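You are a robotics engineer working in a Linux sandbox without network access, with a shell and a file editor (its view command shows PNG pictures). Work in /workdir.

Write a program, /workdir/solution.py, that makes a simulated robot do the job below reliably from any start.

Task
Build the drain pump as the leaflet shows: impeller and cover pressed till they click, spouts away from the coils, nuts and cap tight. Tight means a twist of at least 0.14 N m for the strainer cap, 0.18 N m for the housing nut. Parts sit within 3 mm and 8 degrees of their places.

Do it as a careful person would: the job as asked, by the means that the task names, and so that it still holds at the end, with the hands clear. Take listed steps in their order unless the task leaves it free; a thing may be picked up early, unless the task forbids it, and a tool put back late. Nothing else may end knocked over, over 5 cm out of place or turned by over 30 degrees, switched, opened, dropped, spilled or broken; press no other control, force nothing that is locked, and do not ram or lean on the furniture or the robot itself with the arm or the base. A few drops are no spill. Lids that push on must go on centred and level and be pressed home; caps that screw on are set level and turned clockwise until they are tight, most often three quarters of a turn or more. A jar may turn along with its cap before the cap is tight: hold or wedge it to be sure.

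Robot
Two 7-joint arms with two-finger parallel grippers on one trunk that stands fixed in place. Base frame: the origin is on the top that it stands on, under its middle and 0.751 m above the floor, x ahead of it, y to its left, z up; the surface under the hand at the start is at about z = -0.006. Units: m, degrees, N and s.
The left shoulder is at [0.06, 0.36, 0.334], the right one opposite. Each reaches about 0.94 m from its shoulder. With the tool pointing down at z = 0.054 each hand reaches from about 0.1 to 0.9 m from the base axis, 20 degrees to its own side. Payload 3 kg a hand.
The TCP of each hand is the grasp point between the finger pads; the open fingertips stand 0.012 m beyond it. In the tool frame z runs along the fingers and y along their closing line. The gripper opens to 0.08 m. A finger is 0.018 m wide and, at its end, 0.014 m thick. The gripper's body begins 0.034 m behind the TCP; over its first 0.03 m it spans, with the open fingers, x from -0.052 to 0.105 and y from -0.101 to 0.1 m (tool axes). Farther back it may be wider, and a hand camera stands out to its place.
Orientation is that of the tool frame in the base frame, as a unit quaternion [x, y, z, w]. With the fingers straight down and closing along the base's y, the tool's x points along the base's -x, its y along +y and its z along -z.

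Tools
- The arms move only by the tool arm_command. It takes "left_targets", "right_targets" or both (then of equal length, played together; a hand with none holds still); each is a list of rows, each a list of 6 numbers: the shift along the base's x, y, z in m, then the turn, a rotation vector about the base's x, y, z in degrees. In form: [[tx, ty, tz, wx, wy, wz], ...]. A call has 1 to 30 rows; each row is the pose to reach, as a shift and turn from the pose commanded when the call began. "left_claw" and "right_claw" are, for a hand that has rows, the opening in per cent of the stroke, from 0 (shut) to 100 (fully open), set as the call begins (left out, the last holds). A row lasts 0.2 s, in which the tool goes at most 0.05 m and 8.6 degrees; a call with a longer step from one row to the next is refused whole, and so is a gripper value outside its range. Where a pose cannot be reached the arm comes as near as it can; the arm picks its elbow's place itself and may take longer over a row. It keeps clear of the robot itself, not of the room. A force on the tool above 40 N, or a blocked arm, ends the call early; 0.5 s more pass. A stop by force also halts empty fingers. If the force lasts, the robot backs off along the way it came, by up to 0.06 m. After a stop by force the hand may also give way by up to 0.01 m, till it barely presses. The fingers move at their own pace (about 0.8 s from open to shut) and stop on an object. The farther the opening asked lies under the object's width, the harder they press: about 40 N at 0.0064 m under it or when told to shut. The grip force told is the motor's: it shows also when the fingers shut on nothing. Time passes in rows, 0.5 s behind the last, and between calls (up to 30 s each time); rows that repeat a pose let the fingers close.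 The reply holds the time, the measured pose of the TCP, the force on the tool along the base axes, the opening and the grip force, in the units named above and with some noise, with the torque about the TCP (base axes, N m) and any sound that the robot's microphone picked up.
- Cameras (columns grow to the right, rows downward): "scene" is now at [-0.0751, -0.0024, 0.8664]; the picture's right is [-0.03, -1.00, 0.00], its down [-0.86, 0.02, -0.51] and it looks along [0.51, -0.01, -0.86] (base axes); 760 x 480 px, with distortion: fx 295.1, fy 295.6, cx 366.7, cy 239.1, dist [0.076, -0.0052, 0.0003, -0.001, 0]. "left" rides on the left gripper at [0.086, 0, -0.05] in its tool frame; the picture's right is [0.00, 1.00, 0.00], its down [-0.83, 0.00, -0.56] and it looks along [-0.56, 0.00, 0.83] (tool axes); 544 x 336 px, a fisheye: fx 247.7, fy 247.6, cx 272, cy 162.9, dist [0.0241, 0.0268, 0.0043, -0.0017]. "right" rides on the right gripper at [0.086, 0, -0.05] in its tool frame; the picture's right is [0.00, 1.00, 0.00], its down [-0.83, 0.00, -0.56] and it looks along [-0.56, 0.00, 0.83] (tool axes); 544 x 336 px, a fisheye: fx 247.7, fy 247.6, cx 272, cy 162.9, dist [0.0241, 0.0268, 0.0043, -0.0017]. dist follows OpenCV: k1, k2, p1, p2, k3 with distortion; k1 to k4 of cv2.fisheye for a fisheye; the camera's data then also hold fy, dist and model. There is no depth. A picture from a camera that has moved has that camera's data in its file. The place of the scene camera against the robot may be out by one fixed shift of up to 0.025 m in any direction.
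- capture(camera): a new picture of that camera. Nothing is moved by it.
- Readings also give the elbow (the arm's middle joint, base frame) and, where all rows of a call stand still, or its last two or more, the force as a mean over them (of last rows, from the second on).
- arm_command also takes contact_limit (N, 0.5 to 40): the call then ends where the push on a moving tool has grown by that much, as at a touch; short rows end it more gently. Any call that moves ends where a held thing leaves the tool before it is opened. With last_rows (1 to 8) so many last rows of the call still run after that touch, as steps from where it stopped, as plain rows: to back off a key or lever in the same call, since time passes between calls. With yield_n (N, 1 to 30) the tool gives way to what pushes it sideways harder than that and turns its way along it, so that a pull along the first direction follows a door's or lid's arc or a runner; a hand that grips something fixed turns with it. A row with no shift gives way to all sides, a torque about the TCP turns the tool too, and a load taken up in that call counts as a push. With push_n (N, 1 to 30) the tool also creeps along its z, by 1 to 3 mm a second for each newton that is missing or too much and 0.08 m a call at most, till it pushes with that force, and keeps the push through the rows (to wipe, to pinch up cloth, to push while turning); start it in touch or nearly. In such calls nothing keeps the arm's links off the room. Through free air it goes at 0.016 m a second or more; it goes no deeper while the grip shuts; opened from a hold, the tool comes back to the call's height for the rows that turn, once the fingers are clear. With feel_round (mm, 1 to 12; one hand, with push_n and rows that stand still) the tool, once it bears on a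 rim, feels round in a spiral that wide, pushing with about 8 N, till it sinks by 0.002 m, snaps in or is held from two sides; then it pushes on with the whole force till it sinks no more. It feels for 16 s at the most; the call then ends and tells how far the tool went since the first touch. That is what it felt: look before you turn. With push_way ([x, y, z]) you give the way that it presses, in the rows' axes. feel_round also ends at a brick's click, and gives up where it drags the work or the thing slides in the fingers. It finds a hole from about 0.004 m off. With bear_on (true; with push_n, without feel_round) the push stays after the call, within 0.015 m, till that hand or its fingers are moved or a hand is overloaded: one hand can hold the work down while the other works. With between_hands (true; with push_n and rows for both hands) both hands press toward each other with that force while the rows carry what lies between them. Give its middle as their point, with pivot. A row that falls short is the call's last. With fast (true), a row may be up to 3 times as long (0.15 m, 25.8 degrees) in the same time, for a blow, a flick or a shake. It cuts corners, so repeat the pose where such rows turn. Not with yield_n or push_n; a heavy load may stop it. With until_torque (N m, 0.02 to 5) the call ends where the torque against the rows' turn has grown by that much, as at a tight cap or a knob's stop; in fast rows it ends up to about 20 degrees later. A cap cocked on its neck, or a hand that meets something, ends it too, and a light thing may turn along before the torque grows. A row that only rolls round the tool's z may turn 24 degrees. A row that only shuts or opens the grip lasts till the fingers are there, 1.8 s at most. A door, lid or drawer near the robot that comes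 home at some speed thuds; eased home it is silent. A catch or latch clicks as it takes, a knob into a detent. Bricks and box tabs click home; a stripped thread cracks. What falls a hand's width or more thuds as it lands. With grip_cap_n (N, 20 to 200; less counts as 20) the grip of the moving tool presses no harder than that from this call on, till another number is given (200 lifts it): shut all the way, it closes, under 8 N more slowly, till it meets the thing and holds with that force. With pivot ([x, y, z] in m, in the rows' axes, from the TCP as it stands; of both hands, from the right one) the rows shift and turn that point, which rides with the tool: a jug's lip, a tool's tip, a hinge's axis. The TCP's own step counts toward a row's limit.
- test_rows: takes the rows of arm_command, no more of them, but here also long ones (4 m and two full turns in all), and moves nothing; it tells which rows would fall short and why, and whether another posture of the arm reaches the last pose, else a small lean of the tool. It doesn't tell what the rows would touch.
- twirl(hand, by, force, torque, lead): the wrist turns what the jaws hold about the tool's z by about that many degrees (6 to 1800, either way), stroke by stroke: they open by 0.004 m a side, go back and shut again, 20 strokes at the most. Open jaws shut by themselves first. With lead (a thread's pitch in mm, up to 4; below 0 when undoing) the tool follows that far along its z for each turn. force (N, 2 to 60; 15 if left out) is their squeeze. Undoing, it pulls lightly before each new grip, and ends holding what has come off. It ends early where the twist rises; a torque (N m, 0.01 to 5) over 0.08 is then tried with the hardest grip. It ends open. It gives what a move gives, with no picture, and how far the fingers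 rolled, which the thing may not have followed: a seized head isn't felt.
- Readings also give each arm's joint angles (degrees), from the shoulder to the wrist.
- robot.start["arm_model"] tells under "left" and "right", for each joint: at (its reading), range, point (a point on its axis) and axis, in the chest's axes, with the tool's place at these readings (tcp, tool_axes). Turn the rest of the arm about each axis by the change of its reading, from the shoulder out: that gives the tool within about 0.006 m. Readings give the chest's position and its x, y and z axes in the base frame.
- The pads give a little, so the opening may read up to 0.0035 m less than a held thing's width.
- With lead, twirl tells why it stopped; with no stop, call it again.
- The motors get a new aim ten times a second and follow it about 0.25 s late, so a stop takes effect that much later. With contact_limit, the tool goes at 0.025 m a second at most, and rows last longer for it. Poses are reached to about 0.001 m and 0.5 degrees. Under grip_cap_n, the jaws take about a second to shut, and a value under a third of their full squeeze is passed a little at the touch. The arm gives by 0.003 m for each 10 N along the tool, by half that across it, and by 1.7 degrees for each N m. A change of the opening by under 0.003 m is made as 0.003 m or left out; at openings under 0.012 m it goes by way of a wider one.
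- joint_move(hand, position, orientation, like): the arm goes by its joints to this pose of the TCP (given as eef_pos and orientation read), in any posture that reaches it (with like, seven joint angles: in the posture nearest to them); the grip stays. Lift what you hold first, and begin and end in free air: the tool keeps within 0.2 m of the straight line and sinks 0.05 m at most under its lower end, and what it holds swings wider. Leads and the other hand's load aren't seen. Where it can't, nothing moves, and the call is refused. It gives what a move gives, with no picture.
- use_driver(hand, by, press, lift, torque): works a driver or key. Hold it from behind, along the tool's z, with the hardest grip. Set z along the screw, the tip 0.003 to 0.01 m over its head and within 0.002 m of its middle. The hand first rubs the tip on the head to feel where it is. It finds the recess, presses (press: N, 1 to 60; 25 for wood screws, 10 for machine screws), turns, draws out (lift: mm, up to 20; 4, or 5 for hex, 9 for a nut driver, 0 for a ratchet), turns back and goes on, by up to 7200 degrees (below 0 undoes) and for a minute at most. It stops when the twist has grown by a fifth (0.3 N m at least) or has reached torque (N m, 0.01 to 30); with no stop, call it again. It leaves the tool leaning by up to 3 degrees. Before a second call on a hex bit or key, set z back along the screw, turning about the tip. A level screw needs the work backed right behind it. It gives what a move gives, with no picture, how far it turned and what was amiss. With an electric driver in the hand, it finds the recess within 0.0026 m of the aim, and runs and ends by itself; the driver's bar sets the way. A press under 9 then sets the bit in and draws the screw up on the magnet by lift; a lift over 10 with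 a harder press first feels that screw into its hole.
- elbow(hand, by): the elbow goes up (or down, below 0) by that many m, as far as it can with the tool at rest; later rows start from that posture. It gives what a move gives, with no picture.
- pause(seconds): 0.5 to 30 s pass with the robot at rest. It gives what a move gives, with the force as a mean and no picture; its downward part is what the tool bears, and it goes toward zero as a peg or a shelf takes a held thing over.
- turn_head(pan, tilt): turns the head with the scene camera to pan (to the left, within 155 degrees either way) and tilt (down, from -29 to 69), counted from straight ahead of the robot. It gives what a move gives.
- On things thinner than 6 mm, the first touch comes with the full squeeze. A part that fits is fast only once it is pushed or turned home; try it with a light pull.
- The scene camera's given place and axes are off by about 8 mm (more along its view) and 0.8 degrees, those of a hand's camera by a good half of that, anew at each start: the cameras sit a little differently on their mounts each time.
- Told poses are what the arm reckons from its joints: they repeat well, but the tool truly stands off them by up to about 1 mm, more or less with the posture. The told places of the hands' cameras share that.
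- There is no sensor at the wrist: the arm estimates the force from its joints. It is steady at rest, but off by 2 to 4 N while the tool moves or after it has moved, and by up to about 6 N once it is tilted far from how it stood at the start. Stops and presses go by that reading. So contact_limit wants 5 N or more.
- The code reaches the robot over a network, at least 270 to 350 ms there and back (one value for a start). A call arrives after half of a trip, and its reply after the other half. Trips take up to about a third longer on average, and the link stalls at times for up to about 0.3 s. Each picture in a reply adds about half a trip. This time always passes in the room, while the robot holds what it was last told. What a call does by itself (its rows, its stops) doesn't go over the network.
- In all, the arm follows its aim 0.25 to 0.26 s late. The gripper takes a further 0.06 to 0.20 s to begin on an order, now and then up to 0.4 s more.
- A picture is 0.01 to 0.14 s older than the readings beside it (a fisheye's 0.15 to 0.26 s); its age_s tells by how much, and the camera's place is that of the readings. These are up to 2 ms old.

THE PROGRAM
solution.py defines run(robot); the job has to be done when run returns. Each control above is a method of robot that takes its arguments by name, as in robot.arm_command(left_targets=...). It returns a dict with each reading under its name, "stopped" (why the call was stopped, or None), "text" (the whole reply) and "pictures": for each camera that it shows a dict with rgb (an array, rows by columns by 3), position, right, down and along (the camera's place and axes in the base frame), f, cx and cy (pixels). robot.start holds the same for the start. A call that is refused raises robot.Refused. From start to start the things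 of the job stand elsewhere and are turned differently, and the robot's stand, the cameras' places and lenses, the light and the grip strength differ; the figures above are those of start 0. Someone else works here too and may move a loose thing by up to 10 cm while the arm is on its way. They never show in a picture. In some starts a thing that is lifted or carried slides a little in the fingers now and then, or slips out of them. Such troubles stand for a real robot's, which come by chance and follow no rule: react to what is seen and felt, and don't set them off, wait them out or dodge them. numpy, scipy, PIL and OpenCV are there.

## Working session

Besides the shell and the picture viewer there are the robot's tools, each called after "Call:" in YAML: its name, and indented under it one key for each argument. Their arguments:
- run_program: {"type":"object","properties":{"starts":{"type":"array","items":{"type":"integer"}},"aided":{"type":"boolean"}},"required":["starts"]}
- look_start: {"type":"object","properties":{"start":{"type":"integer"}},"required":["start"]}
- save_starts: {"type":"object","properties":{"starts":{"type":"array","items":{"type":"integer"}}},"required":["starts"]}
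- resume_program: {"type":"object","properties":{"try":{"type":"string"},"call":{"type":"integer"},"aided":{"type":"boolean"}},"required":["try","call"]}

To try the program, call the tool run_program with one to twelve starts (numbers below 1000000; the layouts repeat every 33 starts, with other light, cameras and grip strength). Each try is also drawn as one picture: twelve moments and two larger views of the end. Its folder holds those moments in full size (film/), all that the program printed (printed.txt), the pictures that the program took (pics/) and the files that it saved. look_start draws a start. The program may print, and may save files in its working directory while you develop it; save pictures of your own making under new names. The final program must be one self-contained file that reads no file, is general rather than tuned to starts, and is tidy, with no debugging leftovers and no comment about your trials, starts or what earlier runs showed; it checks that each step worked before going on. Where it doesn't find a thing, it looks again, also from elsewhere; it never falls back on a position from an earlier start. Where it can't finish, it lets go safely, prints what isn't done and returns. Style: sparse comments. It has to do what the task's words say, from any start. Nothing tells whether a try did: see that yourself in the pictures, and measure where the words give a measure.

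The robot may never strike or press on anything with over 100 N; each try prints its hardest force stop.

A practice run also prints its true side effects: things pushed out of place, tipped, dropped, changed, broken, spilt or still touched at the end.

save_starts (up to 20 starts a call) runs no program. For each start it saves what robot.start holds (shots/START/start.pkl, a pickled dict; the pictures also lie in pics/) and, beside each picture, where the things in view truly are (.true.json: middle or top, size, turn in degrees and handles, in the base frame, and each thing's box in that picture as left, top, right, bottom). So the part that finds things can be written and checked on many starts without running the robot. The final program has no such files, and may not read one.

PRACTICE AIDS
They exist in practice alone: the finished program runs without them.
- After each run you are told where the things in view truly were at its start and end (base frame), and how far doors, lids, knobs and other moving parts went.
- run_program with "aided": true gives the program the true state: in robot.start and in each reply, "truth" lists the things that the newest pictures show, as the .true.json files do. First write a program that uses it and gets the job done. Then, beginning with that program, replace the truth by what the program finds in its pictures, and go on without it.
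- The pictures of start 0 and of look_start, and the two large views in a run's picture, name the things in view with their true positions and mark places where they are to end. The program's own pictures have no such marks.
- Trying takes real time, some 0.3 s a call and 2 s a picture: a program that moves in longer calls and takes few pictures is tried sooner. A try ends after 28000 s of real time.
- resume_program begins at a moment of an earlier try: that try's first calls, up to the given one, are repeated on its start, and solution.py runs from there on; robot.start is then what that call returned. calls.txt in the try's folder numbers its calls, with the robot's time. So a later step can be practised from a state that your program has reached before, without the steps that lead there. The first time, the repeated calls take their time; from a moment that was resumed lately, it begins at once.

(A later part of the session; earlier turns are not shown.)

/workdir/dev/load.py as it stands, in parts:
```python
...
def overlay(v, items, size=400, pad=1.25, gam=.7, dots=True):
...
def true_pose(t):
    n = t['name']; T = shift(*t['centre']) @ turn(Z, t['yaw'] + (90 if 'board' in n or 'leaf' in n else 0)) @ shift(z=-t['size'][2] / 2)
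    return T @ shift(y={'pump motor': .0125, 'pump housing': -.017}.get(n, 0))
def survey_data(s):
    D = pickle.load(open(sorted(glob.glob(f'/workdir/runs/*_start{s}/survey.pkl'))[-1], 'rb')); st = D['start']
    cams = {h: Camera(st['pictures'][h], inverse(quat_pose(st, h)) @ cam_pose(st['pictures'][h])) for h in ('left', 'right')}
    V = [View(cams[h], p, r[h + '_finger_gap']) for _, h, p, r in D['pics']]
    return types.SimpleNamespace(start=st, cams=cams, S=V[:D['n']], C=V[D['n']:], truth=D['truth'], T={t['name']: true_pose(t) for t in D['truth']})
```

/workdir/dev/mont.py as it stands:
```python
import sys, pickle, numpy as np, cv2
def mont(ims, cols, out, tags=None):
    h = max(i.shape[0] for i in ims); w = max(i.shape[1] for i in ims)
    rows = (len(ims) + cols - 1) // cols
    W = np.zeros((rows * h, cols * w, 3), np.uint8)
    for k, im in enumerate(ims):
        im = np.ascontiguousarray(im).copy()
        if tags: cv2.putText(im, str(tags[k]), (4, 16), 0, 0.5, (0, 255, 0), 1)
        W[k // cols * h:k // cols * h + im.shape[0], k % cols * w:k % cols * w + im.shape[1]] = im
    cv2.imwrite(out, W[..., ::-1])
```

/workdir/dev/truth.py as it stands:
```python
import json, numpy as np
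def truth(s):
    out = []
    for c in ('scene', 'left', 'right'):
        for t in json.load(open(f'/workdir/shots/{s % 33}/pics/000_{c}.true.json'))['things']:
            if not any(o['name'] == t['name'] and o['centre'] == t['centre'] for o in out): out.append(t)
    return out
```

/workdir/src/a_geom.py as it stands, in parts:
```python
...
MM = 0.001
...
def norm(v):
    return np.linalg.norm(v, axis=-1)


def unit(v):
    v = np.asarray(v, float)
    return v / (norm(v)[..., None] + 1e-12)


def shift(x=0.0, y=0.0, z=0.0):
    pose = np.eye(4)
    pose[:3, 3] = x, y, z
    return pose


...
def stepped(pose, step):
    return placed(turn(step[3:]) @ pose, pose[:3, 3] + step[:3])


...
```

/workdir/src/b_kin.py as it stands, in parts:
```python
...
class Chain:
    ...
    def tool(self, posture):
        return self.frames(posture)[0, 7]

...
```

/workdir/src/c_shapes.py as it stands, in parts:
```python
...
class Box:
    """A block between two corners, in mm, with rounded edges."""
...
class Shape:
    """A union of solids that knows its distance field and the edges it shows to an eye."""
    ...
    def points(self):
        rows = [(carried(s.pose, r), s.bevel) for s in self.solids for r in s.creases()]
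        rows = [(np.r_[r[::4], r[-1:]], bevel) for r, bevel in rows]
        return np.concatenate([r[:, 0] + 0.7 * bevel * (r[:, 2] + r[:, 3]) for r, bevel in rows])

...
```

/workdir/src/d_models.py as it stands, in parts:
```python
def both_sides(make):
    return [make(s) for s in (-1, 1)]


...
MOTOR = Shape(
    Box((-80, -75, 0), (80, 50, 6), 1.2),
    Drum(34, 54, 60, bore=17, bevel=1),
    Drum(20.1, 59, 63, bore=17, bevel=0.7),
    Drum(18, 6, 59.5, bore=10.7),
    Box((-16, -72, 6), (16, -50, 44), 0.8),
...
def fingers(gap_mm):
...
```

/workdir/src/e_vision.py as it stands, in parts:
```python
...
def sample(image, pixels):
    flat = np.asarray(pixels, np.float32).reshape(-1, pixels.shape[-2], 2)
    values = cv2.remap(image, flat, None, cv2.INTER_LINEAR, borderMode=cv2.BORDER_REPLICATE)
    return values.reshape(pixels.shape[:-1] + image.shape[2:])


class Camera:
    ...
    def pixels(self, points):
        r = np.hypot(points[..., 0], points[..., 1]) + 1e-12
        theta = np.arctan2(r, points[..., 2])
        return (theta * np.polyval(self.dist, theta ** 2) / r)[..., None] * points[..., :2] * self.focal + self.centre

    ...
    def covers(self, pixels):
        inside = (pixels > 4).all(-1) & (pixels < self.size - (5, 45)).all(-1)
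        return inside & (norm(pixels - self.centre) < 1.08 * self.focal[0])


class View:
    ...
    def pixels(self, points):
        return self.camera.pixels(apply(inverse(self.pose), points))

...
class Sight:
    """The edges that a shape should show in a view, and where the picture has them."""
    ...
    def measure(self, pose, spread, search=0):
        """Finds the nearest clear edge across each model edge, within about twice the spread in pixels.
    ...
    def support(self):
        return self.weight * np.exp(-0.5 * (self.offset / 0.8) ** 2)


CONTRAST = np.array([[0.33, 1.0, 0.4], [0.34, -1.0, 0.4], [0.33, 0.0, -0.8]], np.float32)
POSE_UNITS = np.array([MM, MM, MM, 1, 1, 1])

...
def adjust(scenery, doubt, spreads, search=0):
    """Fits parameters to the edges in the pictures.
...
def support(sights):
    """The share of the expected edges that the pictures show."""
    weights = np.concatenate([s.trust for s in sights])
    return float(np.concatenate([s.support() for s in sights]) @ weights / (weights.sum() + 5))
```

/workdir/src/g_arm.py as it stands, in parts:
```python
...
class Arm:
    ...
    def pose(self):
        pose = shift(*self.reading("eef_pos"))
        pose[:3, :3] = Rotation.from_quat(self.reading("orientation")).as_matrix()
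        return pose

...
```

View /workdir/v/a.png

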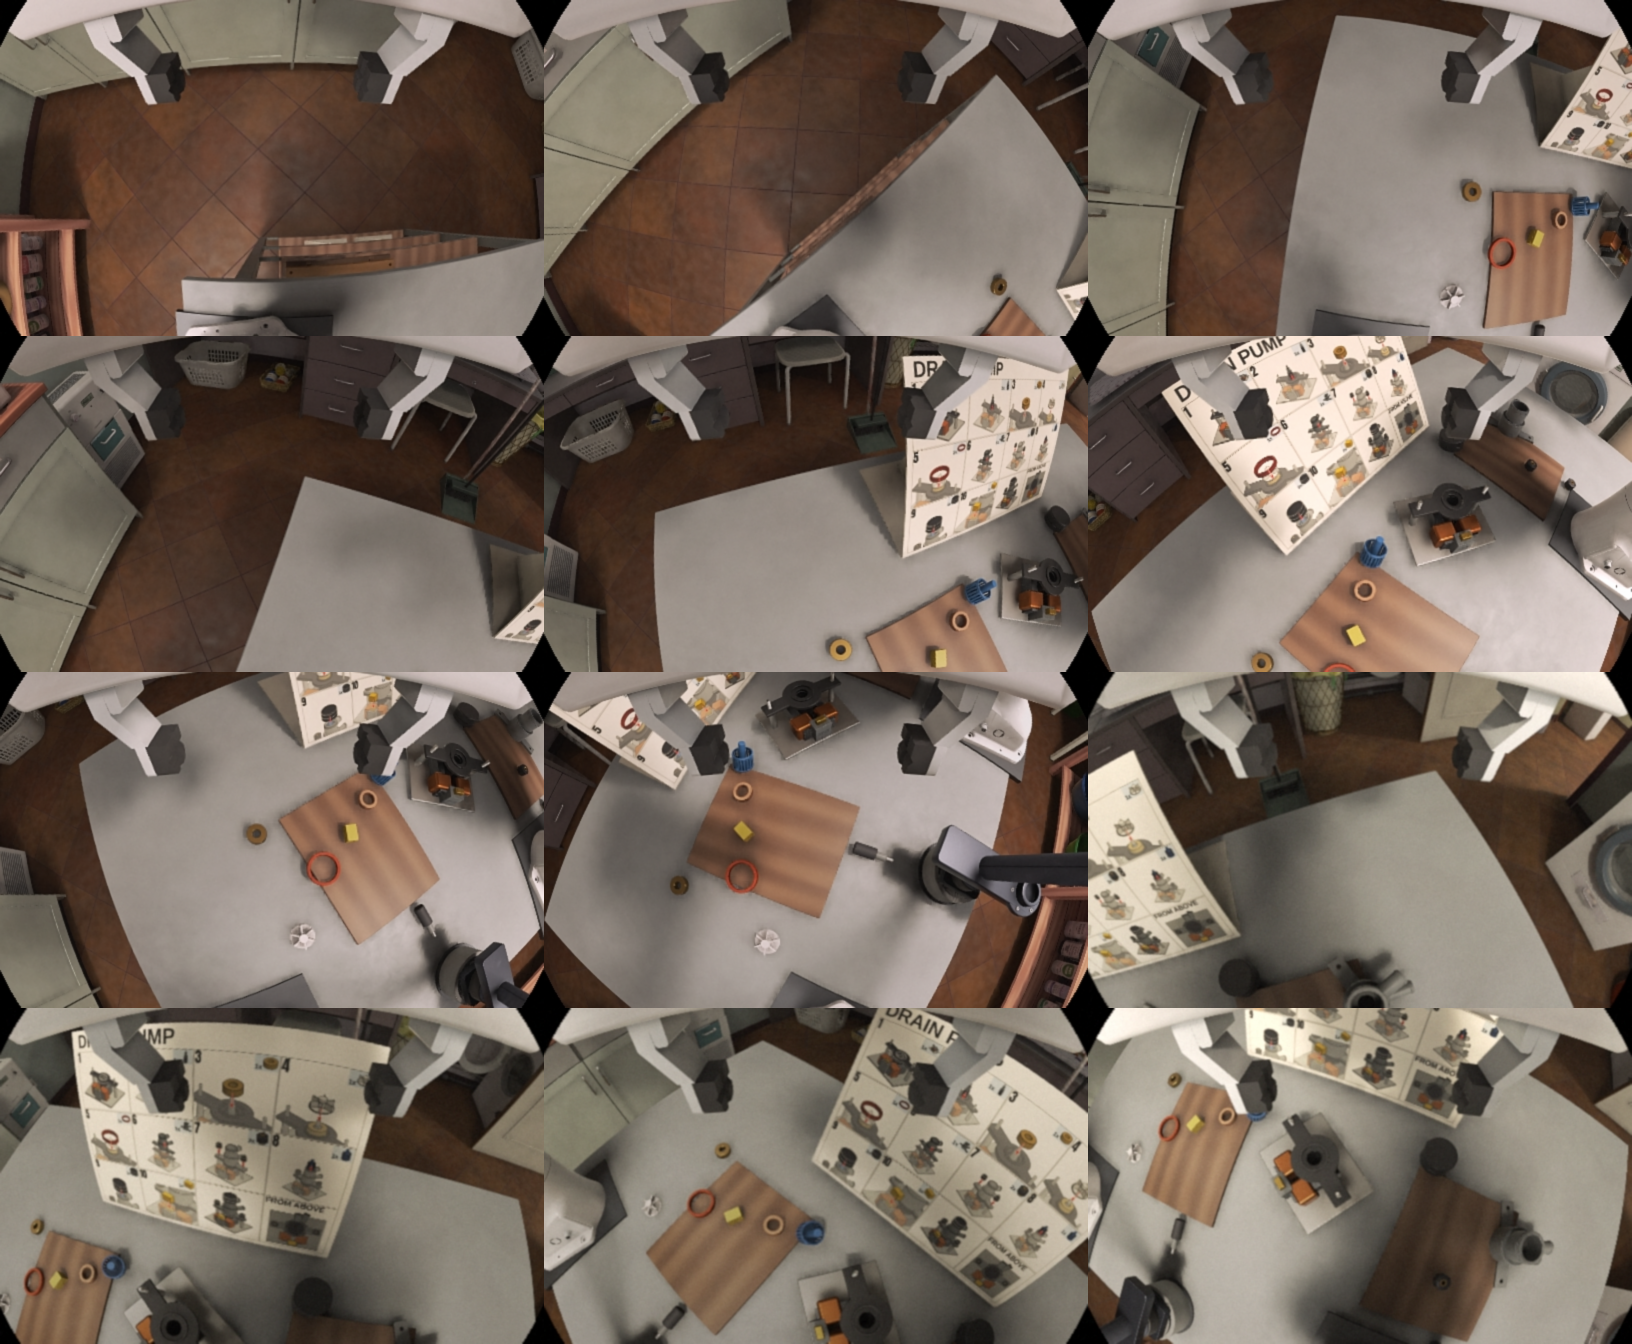

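```bash
cd /workdir && cat > /tmp/a.py <<'E'
exec(open('/workdir/dev/load.py').read())
def mosaic(views,z):
    g=np.stack(np.meshgrid(np.arange(.62,-.06,-.0025),np.arange(.7,-.7,-.0025),[z],indexing='ij'),-1)[:,:,0]
    A=0;W=1e-9
    for v in views:
        px=v.pixels(g); e=v.pose[:3,3]-g; w=(e[...,2]/norm(e))**12*v.camera.covers(px)*np.clip((228-px[...,1])/20,0,1)*np.clip(px[...,1]/20,0,1)
        A=A+sample(v.image,px)*w[...,None]; W=W+w
    return A/W[...,None]
ims=[]
for s in range(33,45):
    D=survey_data(s); t=time.time(); ims.append((255*(mosaic(D.S,.01)/255)**.7).astype(np.uint8))
print(time.time()-t)
mont(ims,3,'v/a.png',list(range(33,45)))
E
python3 /tmp/a.py
```

```text
0.2873218059539795
```

View /workdir/v/a.png

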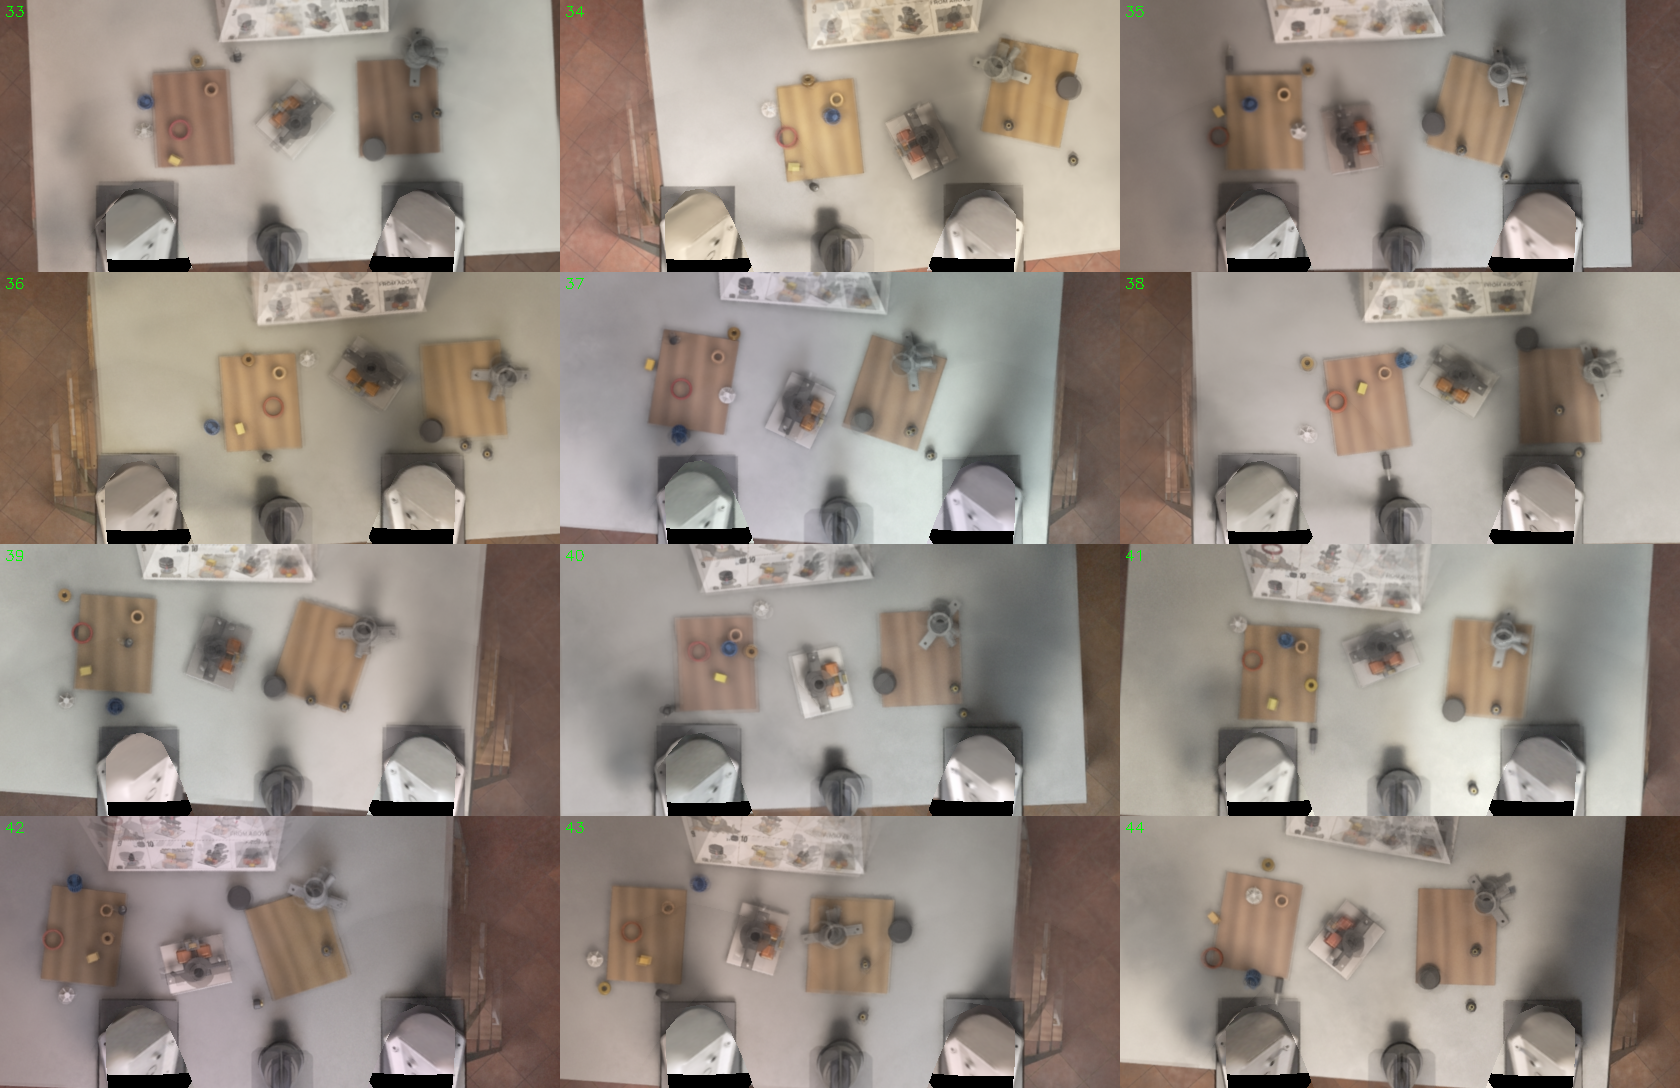

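```bash
cd /workdir && cat > /tmp/a.py <<'E'
exec(open('/workdir/dev/load.py').read())
np.set_printoptions(precision=2)
ims=[];out={}
for s in range(33,45):
    D=survey_data(s); T0=D.T['pump motor']
    for h,cam in D.cams.items():
        V=[v for v in D.C if v.camera is cam]; M0=cam.told; t=time.time()
        def scenery(x):
            cam.mount = stepped(M0, x[:6] * POSE_UNITS)
            return [(v, MOTOR, stepped(T0, x[6:] * POSE_UNITS), [(fingers(round(v.gap / MM)), v.tool)]) for v in V]
        x, S, C = adjust(scenery, [6, 6, 6, .5, .5, .5, 5, 5, 5, .1, .1, 3], (3, 2, 2, 1.5, 1, 1, 1), 14)
        out[s,h]=(cam.mount,stepped(T0, x[6:] * POSE_UNITS))
        W=V[:3]+[v for v in D.S if v.camera is cam][4:7]
        y,S2,C2=adjust(lambda y:[(v,fingers(round(v.gap/MM,1)),v.tool@shift(*y*MM),[]) for v in W],[2,2,2],(2,1.5,1,1))
        print(s,h[0],x[:6],x[6:],np.sqrt(np.diag(C))[[0,2]],round(support(S),2),'pads',y,round(support(S2),2))
        if s in(33,34,35): ims+= [overlay(v,[(fingers(round(v.gap/MM,1)),v.tool)],400,.6) for v in (W[0],W[-1])]
pickle.dump(out,open('/tmp/cal.pkl','wb'))
mont(ims,4,'v/a.png')
E
python3 /tmp/a.py
```

```text
33 l [ 4.6  -5.37 -6.92  0.21  0.17 -0.53] [-0.39  0.24  0.52 -0.12 -0.05 -0.26] [0.2  0.14] 0.68 pads [ 0.28  0.17 -0.81] 0.58
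33 r [ 3.41 -1.93  0.58  0.03  0.09 -0.3 ] [ 0.1   0.    0.89 -0.09 -0.22 -0.21] [0.18 0.14] 0.68 pads [ 1.76  0.02 -1.3 ] 0.55
34 l [-5.95 -1.62  9.64  0.08 -0.16  0.01] [ 0.62 -0.57  0.32 -0.09  0.05  0.42] [0.17 0.12] 0.67 pads [ 1.58  0.33 -0.47] 0.51
34 r [ 4.49 -2.29 -0.57 -0.51 -0.36 -0.26] [ 0.32 -0.05  0.74 -0.09  0.05  0.75] [0.18 0.14] 0.71 pads [ 1.51  0.27 -1.28] 0.58
35 l [ 2.94 -0.76 -1.4  -0.36 -0.3   0.29] [ 0.47  0.48  0.55  0.11  0.05 -0.37] [0.21 0.15] 0.63 pads [ 1.31  0.08 -0.89] 0.54
35 r [-0.81 -2.88 -6.55 -0.22 -0.02 -0.51] [ 0.6   1.06  0.65  0.09 -0.06  0.29] [0.17 0.13] 0.73 pads [ 0.1  -0.16 -0.21] 0.57
36 l [ 0.54 -1.93 -0.13 -0.21  0.49  0.22] [-0.53  0.51 -0.49 -0.06 -0.07 -0.55] [0.18 0.13] 0.69 pads [ 0.48  0.46 -0.51] 0.55
36 r [ 3.29 -0.41 -6.31 -0.2   0.08  0.37] [-0.64  0.52 -0.51 -0.13 -0.01 -0.5 ] [0.2  0.14] 0.68 pads [ 0.86 -0.06 -0.34] 0.55
37 l [ 1.86 -2.59  5.06 -0.14 -0.04  0.71] [-0.3  -0.25  0.03 -0.09 -0.08 -0.01] [0.18 0.13] 0.66 pads [ 1.77  0.13 -0.37] 0.55
37 r [ 0.21 -4.95  8.3   0.04 -0.19  0.68] [-0.71  0.32  1.28 -0.06 -0.03  0.12] [0.17 0.12] 0.69 pads [ 2.19 -0.57 -1.7 ] 0.53
38 l [ 4.35 -1.91 -4.8  -0.42  0.05 -0.34] [ 0.37  0.06  0.1  -0.15 -0.12  0.19] [0.19 0.14] 0.7 pads [ 0.33  0.12 -0.73] 0.58
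38 r [ 0.64  1.18 -3.25  0.31 -0.09 -0.45] [ 0.35 -0.35  0.93 -0.03 -0.05  0.18] [0.2  0.13] 0.67 pads [ 1.45  0.23 -1.39] 0.56
39 l [ 3.04  4.17 -0.69  0.13  0.05  0.  ] [ 0.3  -0.01  0.31 -0.02 -0.01 -0.25] [0.18 0.12] 0.69 pads [ 1.13 -0.18 -0.64] 0.58
39 r [  7.02   2.35 -10.12  -0.36  -0.17  -0.63] [-0.14 -0.32 -0.12  0.06 -0.04 -0.43] [0.2  0.14] 0.68 pads [ 0.48 -0.17 -0.71] 0.56
40 l [ 6.61  0.81 -3.8  -0.04  0.05 -0.16] [ 0.5   0.13 -0.   -0.18 -0.02 -0.15] [0.18 0.15] 0.67 pads [ 1.31 -0.2  -1.07] 0.57
40 r [-2.68  1.14  0.51 -0.15  0.07 -0.11] [ 0.51  0.29  0.34 -0.18  0.01 -0.01] [0.18 0.14] 0.67 pads [ 0.87  0.01 -1.28] 0.55
41 l [-0.72 -0.4   0.98  0.83 -0.09 -1.05] [ 0.17 -0.67 -0.11 -0.29  0.03  1.12] [0.18 0.14] 0.65 pads [ 1.33  0.57 -1.5 ] 0.53
41 r [ 6.54 -1.13  1.17  0.17 -0.24 -0.36] [-0.1  -0.75 -0.3  -0.21 -0.03  0.11] [0.18 0.14] 0.65 pads [ 2.03  0.45 -1.02] 0.54
42 l [-1.15 -1.24  2.92 -0.35  0.03 -0.65] [-0.4   0.1   0.06 -0.14  0.08 -0.06] [0.19 0.13] 0.7 pads [ 0.68  0.35 -1.37] 0.53
42 r [ 4.52 -2.37 -7.71 -0.32 -0.04  0.21] [ 0.58  0.73  0.13 -0.01 -0.07 -0.08] [0.18 0.15] 0.68 pads [ 0.27  0.22 -0.44] 0.59
43 l [-4.5   0.72  8.4   0.06 -0.39 -0.01] [ 0.39 -0.54 -0.02 -0.01 -0.02 -0.05] [0.19 0.12] 0.66 pads [ 1.19 -0.22 -0.72] 0.5
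43 r [-0.43  2.68  2.71 -0.35  0.18 -0.16] [ 0.19 -0.2   0.05  0.02  0.01  0.24] [0.18 0.13] 0.67 pads [ 1.45 -0.18 -0.72] 0.55
44 l [ 2.83  1.78  3.1  -0.33  0.32  0.28] [-0.02  0.18  0.14 -0.11 -0.3  -0.75] [0.18 0.13] 0.68 pads [ 1.81  0.17 -0.83] 0.54
44 r [-0.97  1.7   3.72  0.08 -0.1   0.66] [ 0.07  0.36  0.11 -0.03 -0.06 -0.85] [0.19 0.13] 0.68 pads [ 1.6   0.12 -0.39] 0.57
```

View /workdir/v/a.png

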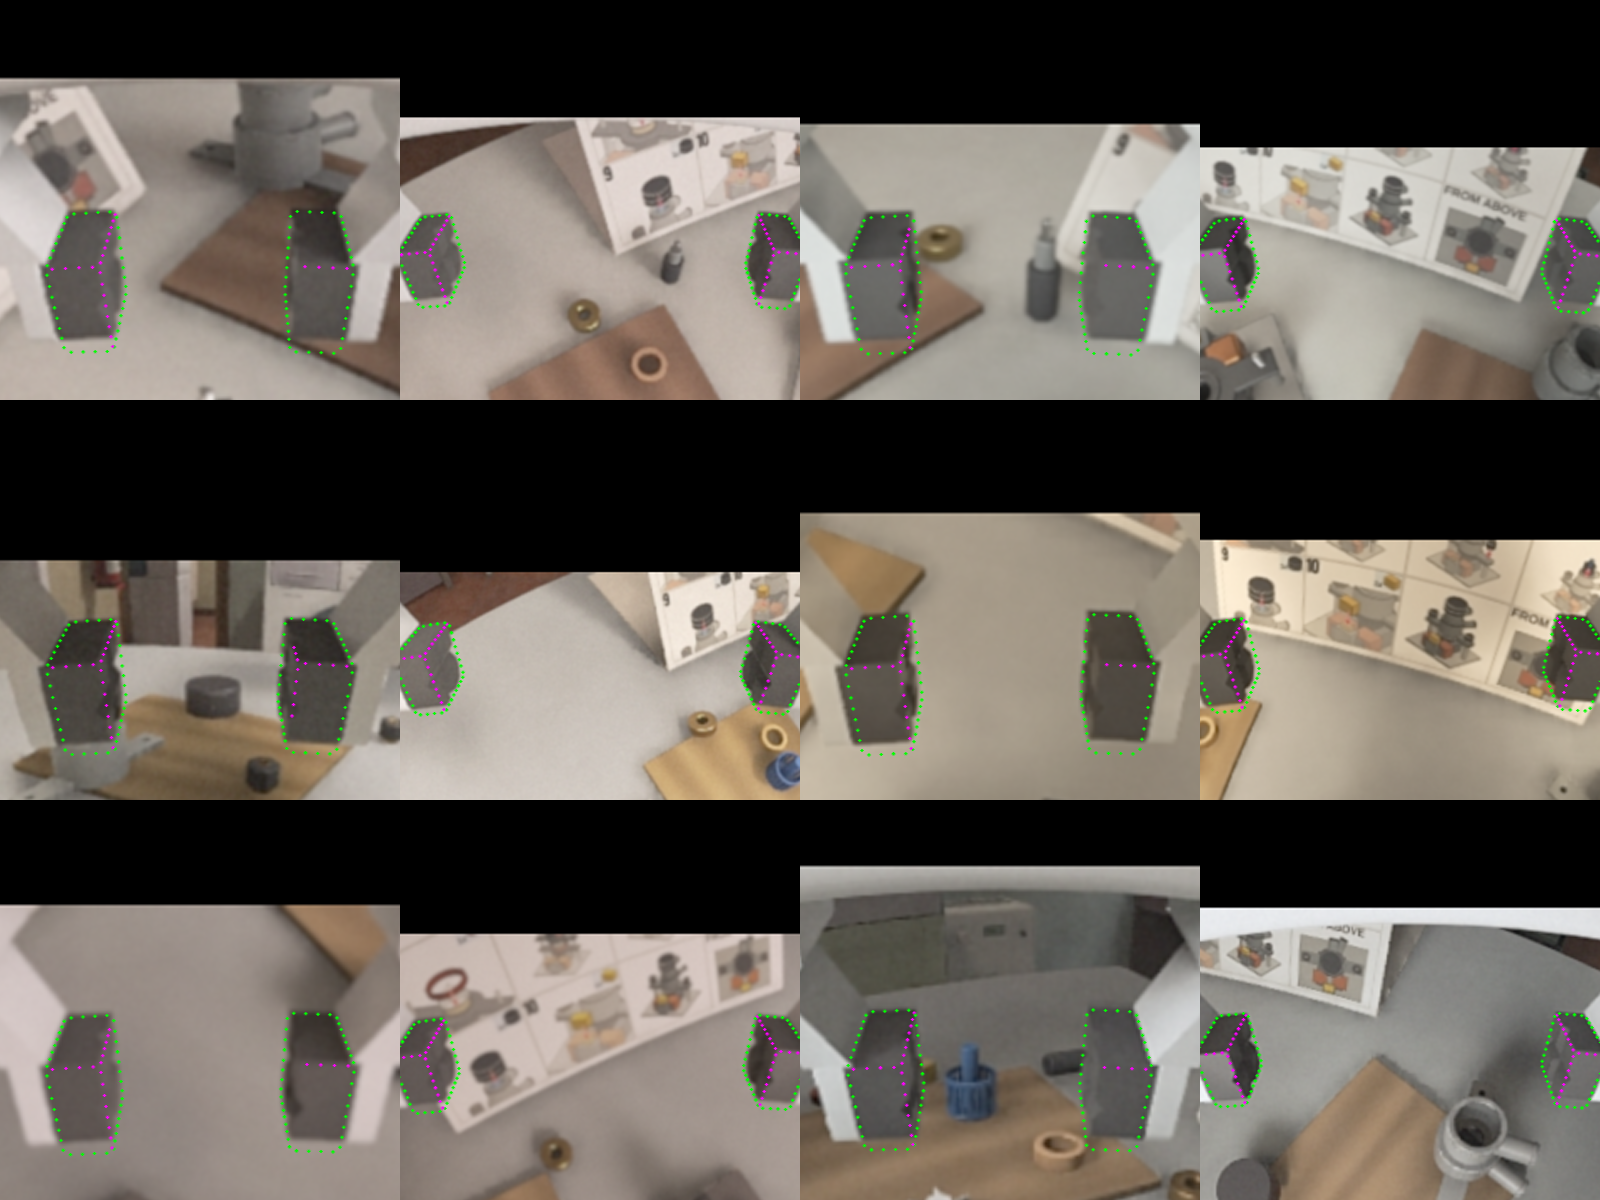

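```bash
cd /workdir && cat > /tmp/a.py <<'E'
exec(open('/workdir/dev/load.py').read())
np.set_printoptions(precision=2)
cal=pickle.load(open('/tmp/cal.pkl','rb')); sets=[]
for s in range(33,45):
    D=survey_data(s)
    for h,cam in D.cams.items():
        cam.mount=cal[s,h][0]; sets.append([v for v in D.C if v.camera is cam][:3]+[v for v in D.S if v.camera is cam][4:7])
def pad(g,p): return Shape(*both_sides(lambda s: Box((-p[0], s * (g/2+p[1]), p[3]), (p[0], s * (g/2 + p[2]), p[4]))))
def score(p):
    out=[]
    for W in sets[::2]:
        for v in W[::3]:
            q=Sight(v,pad(v.gap/MM,p),v.tool); q.measure(v.tool,1.5); out.append(support([q]))
    return np.mean(out)
p=np.array([8.8,0,8.5,-5.7,9.]); b=score(p)
for st in (1,.5,.25):
    for it in range(3):
        for i in range(5):
            for sg in (-1,1):
                q=p.copy(); q[i]+=sg*st; c=score(q)
                if c>b: p,b=q,c
    print(p,b)
Ys=[]
for W in sets:
    y,S2,C2=adjust(lambda y:[(v,pad(v.gap/MM,p),v.tool@shift(*y*MM),[]) for v in W],[2,2,2],(2,1.5,1,1)); Ys.append(y)
Ys=np.array(Ys); print(Ys.mean(0),Ys.std(0),np.std(Ys@unit([.57,0,.82])))
E
python3 /tmp/a.py
```

```text
[ 9.8  0.   9.5 -5.7  8. ] 0.40338921990413174
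[ 9.3  0.   9.  -6.2  9. ] 0.46821454712275035
[ 8.8   0.    9.25 -5.95  9.25] 0.48331143563461304
[ 0.51  0.05 -0.42] [0.35 0.28 0.45] 0.32956890186605675
```

```bash
cd /workdir && cat > src/f_search.py <<'E'
# ---------------------------------------------------------------- finding things

TONES = np.array([[1 / 3, 1, 0.5], [1 / 3, 0, -1], [1 / 3, -1, 0.5]], np.float32)


class Mosaic:
    """The table from above, pieced together from views, as brightness, warmth and redness against the bare top."""

    STEP = 2.5 * MM

    def __init__(self, views, height):
        rows, columns = np.mgrid[-0.06:0.7:self.STEP, -0.78:0.78:self.STEP]
        self.points = np.stack([rows, columns, np.full_like(rows, height)], axis=-1)
        total, weights = 0, 1e-9
        for view in views:
            pixels = view.pixels(self.points)
            weight = unit(view.pose[:3, 3] - self.points)[..., 2] ** 12 * view.camera.covers(pixels)
            weight *= np.clip(np.minimum(pixels[..., 1], FINGER_ROW - pixels[..., 1]) / 30, 0, 1)
            total, weights = total + weight[..., None] * np.log(sample(view.image, pixels) + 4), weights + weight
        self.seen = weights > 2e-3
        nearest = ndimage.distance_transform_edt(~self.seen, return_distances=False, return_indices=True)
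        tone = (total / weights[..., None] @ TONES)[tuple(nearest)].astype(np.float32)
        bare = [ndimage.percentile_filter(tone[4::8, 4::8, k], share, 15) for k, share in enumerate((65, 20, 50))]
        self.tone = tone - cv2.resize(cv2.blur(np.dstack(bare), (3, 3)), tone.shape[1::-1])


E
sed -i 's/^POSE_UNITS = /FINGER_ROW = 228\nPOSE_UNITS = /' src/e_vision.py
cat > /tmp/a.py <<'E'
exec(open('/workdir/dev/load.py').read())
np.set_printoptions(precision=2)
cal=pickle.load(open('/tmp/cal.pkl','rb')); ims=[]; st={}
for s in range(33,45):
    D=survey_data(s)
    for h,cam in D.cams.items(): cam.mount=cal[s,h][0]
    m=Mosaic(D.S,D.T['pump motor'][2,3]+.016)
    rgb=np.exp(m.tone@np.linalg.inv(TONES))*150
    ims.append(np.clip(rgb*m.seen[...,None],0,255).astype(np.uint8)[::-1,::-1][:,40:-40])
    for t in D.truth:
        c=np.array(t['centre'][:2]); r=norm(m.points[...,:2]-c); n=t['name']
        k={'red pump seal':(r>.0225)&(r<.025),'brass bearing':(r>.008)&(r<.014)}.get(n,r<.38*min(t['size'][:2]))
        if n=='pump housing': k=norm(m.points[...,:2]-true_pose(t)[:2,3])<.028
        st.setdefault(n,[]).append(np.median(m.tone[k],0))
for n,a in st.items(): print(n.ljust(22),np.mean(a,0),np.std(a,0),np.min(a,0),np.max(a,0))
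mont(ims,3,'v/a.png',list(range(33,45)))
E
python3 /tmp/a.py
```

```text
pump motor             [-0.9   0.06  0.02] [0.13 0.03 0.01] [-1.09  0.01  0.  ] [-0.61  0.12  0.04]
magnet rotor           [-0.89  0.01  0.02] [0.14 0.03 0.01] [-1.06 -0.04  0.  ] [-0.69  0.08  0.03]
brass bearing          [-0.51  0.64 -0.1 ] [0.15 0.1  0.06] [-0.76  0.51 -0.23] [-0.24  0.84 -0.03]
red pump seal          [-0.59  0.68  0.21] [0.16 0.11 0.07] [-0.92  0.51  0.1 ] [-0.39  0.93  0.32]
pump housing           [-0.59  0.    0.01] [0.16 0.02 0.01] [-0.82 -0.04 -0.01] [-0.33  0.03  0.03]
blue strainer          [-0.94 -0.58  0.06] [0.19 0.06 0.03] [-1.42 -0.66  0.  ] [-0.75 -0.46  0.1 ]
white impeller         [0.07 0.02 0.01] [0.12 0.02 0.01] [-0.2  -0.01 -0.01] [0.3  0.05 0.02]
strainer cap           [-0.81  0.02  0.02] [0.11 0.02 0.01] [-0.96 -0.01 -0.  ] [-0.65  0.06  0.04]
housing nut            [-0.76  0.23 -0.03] [0.2  0.06 0.03] [-1.13  0.05 -0.09] [-0.38  0.38  0.01]
yellow terminal cover  [ 0.08  0.7  -0.22] [0.14 0.16 0.07] [-0.15  0.47 -0.35] [ 0.29  1.05 -0.1 ]
pump leaflet           [-0.02  0.02  0.  ] [0.03 0.02 0.  ] [-0.07  0.01 -0.01] [0.02 0.08 0.01]
housing board          [-0.25  0.45 -0.  ] [0.15 0.06 0.02] [-0.63  0.35 -0.05] [-0.07  0.55  0.03]
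rotor board            [-0.26  0.42  0.  ] [0.12 0.05 0.03] [-0.5   0.3  -0.06] [-0.11  0.5   0.04]
```

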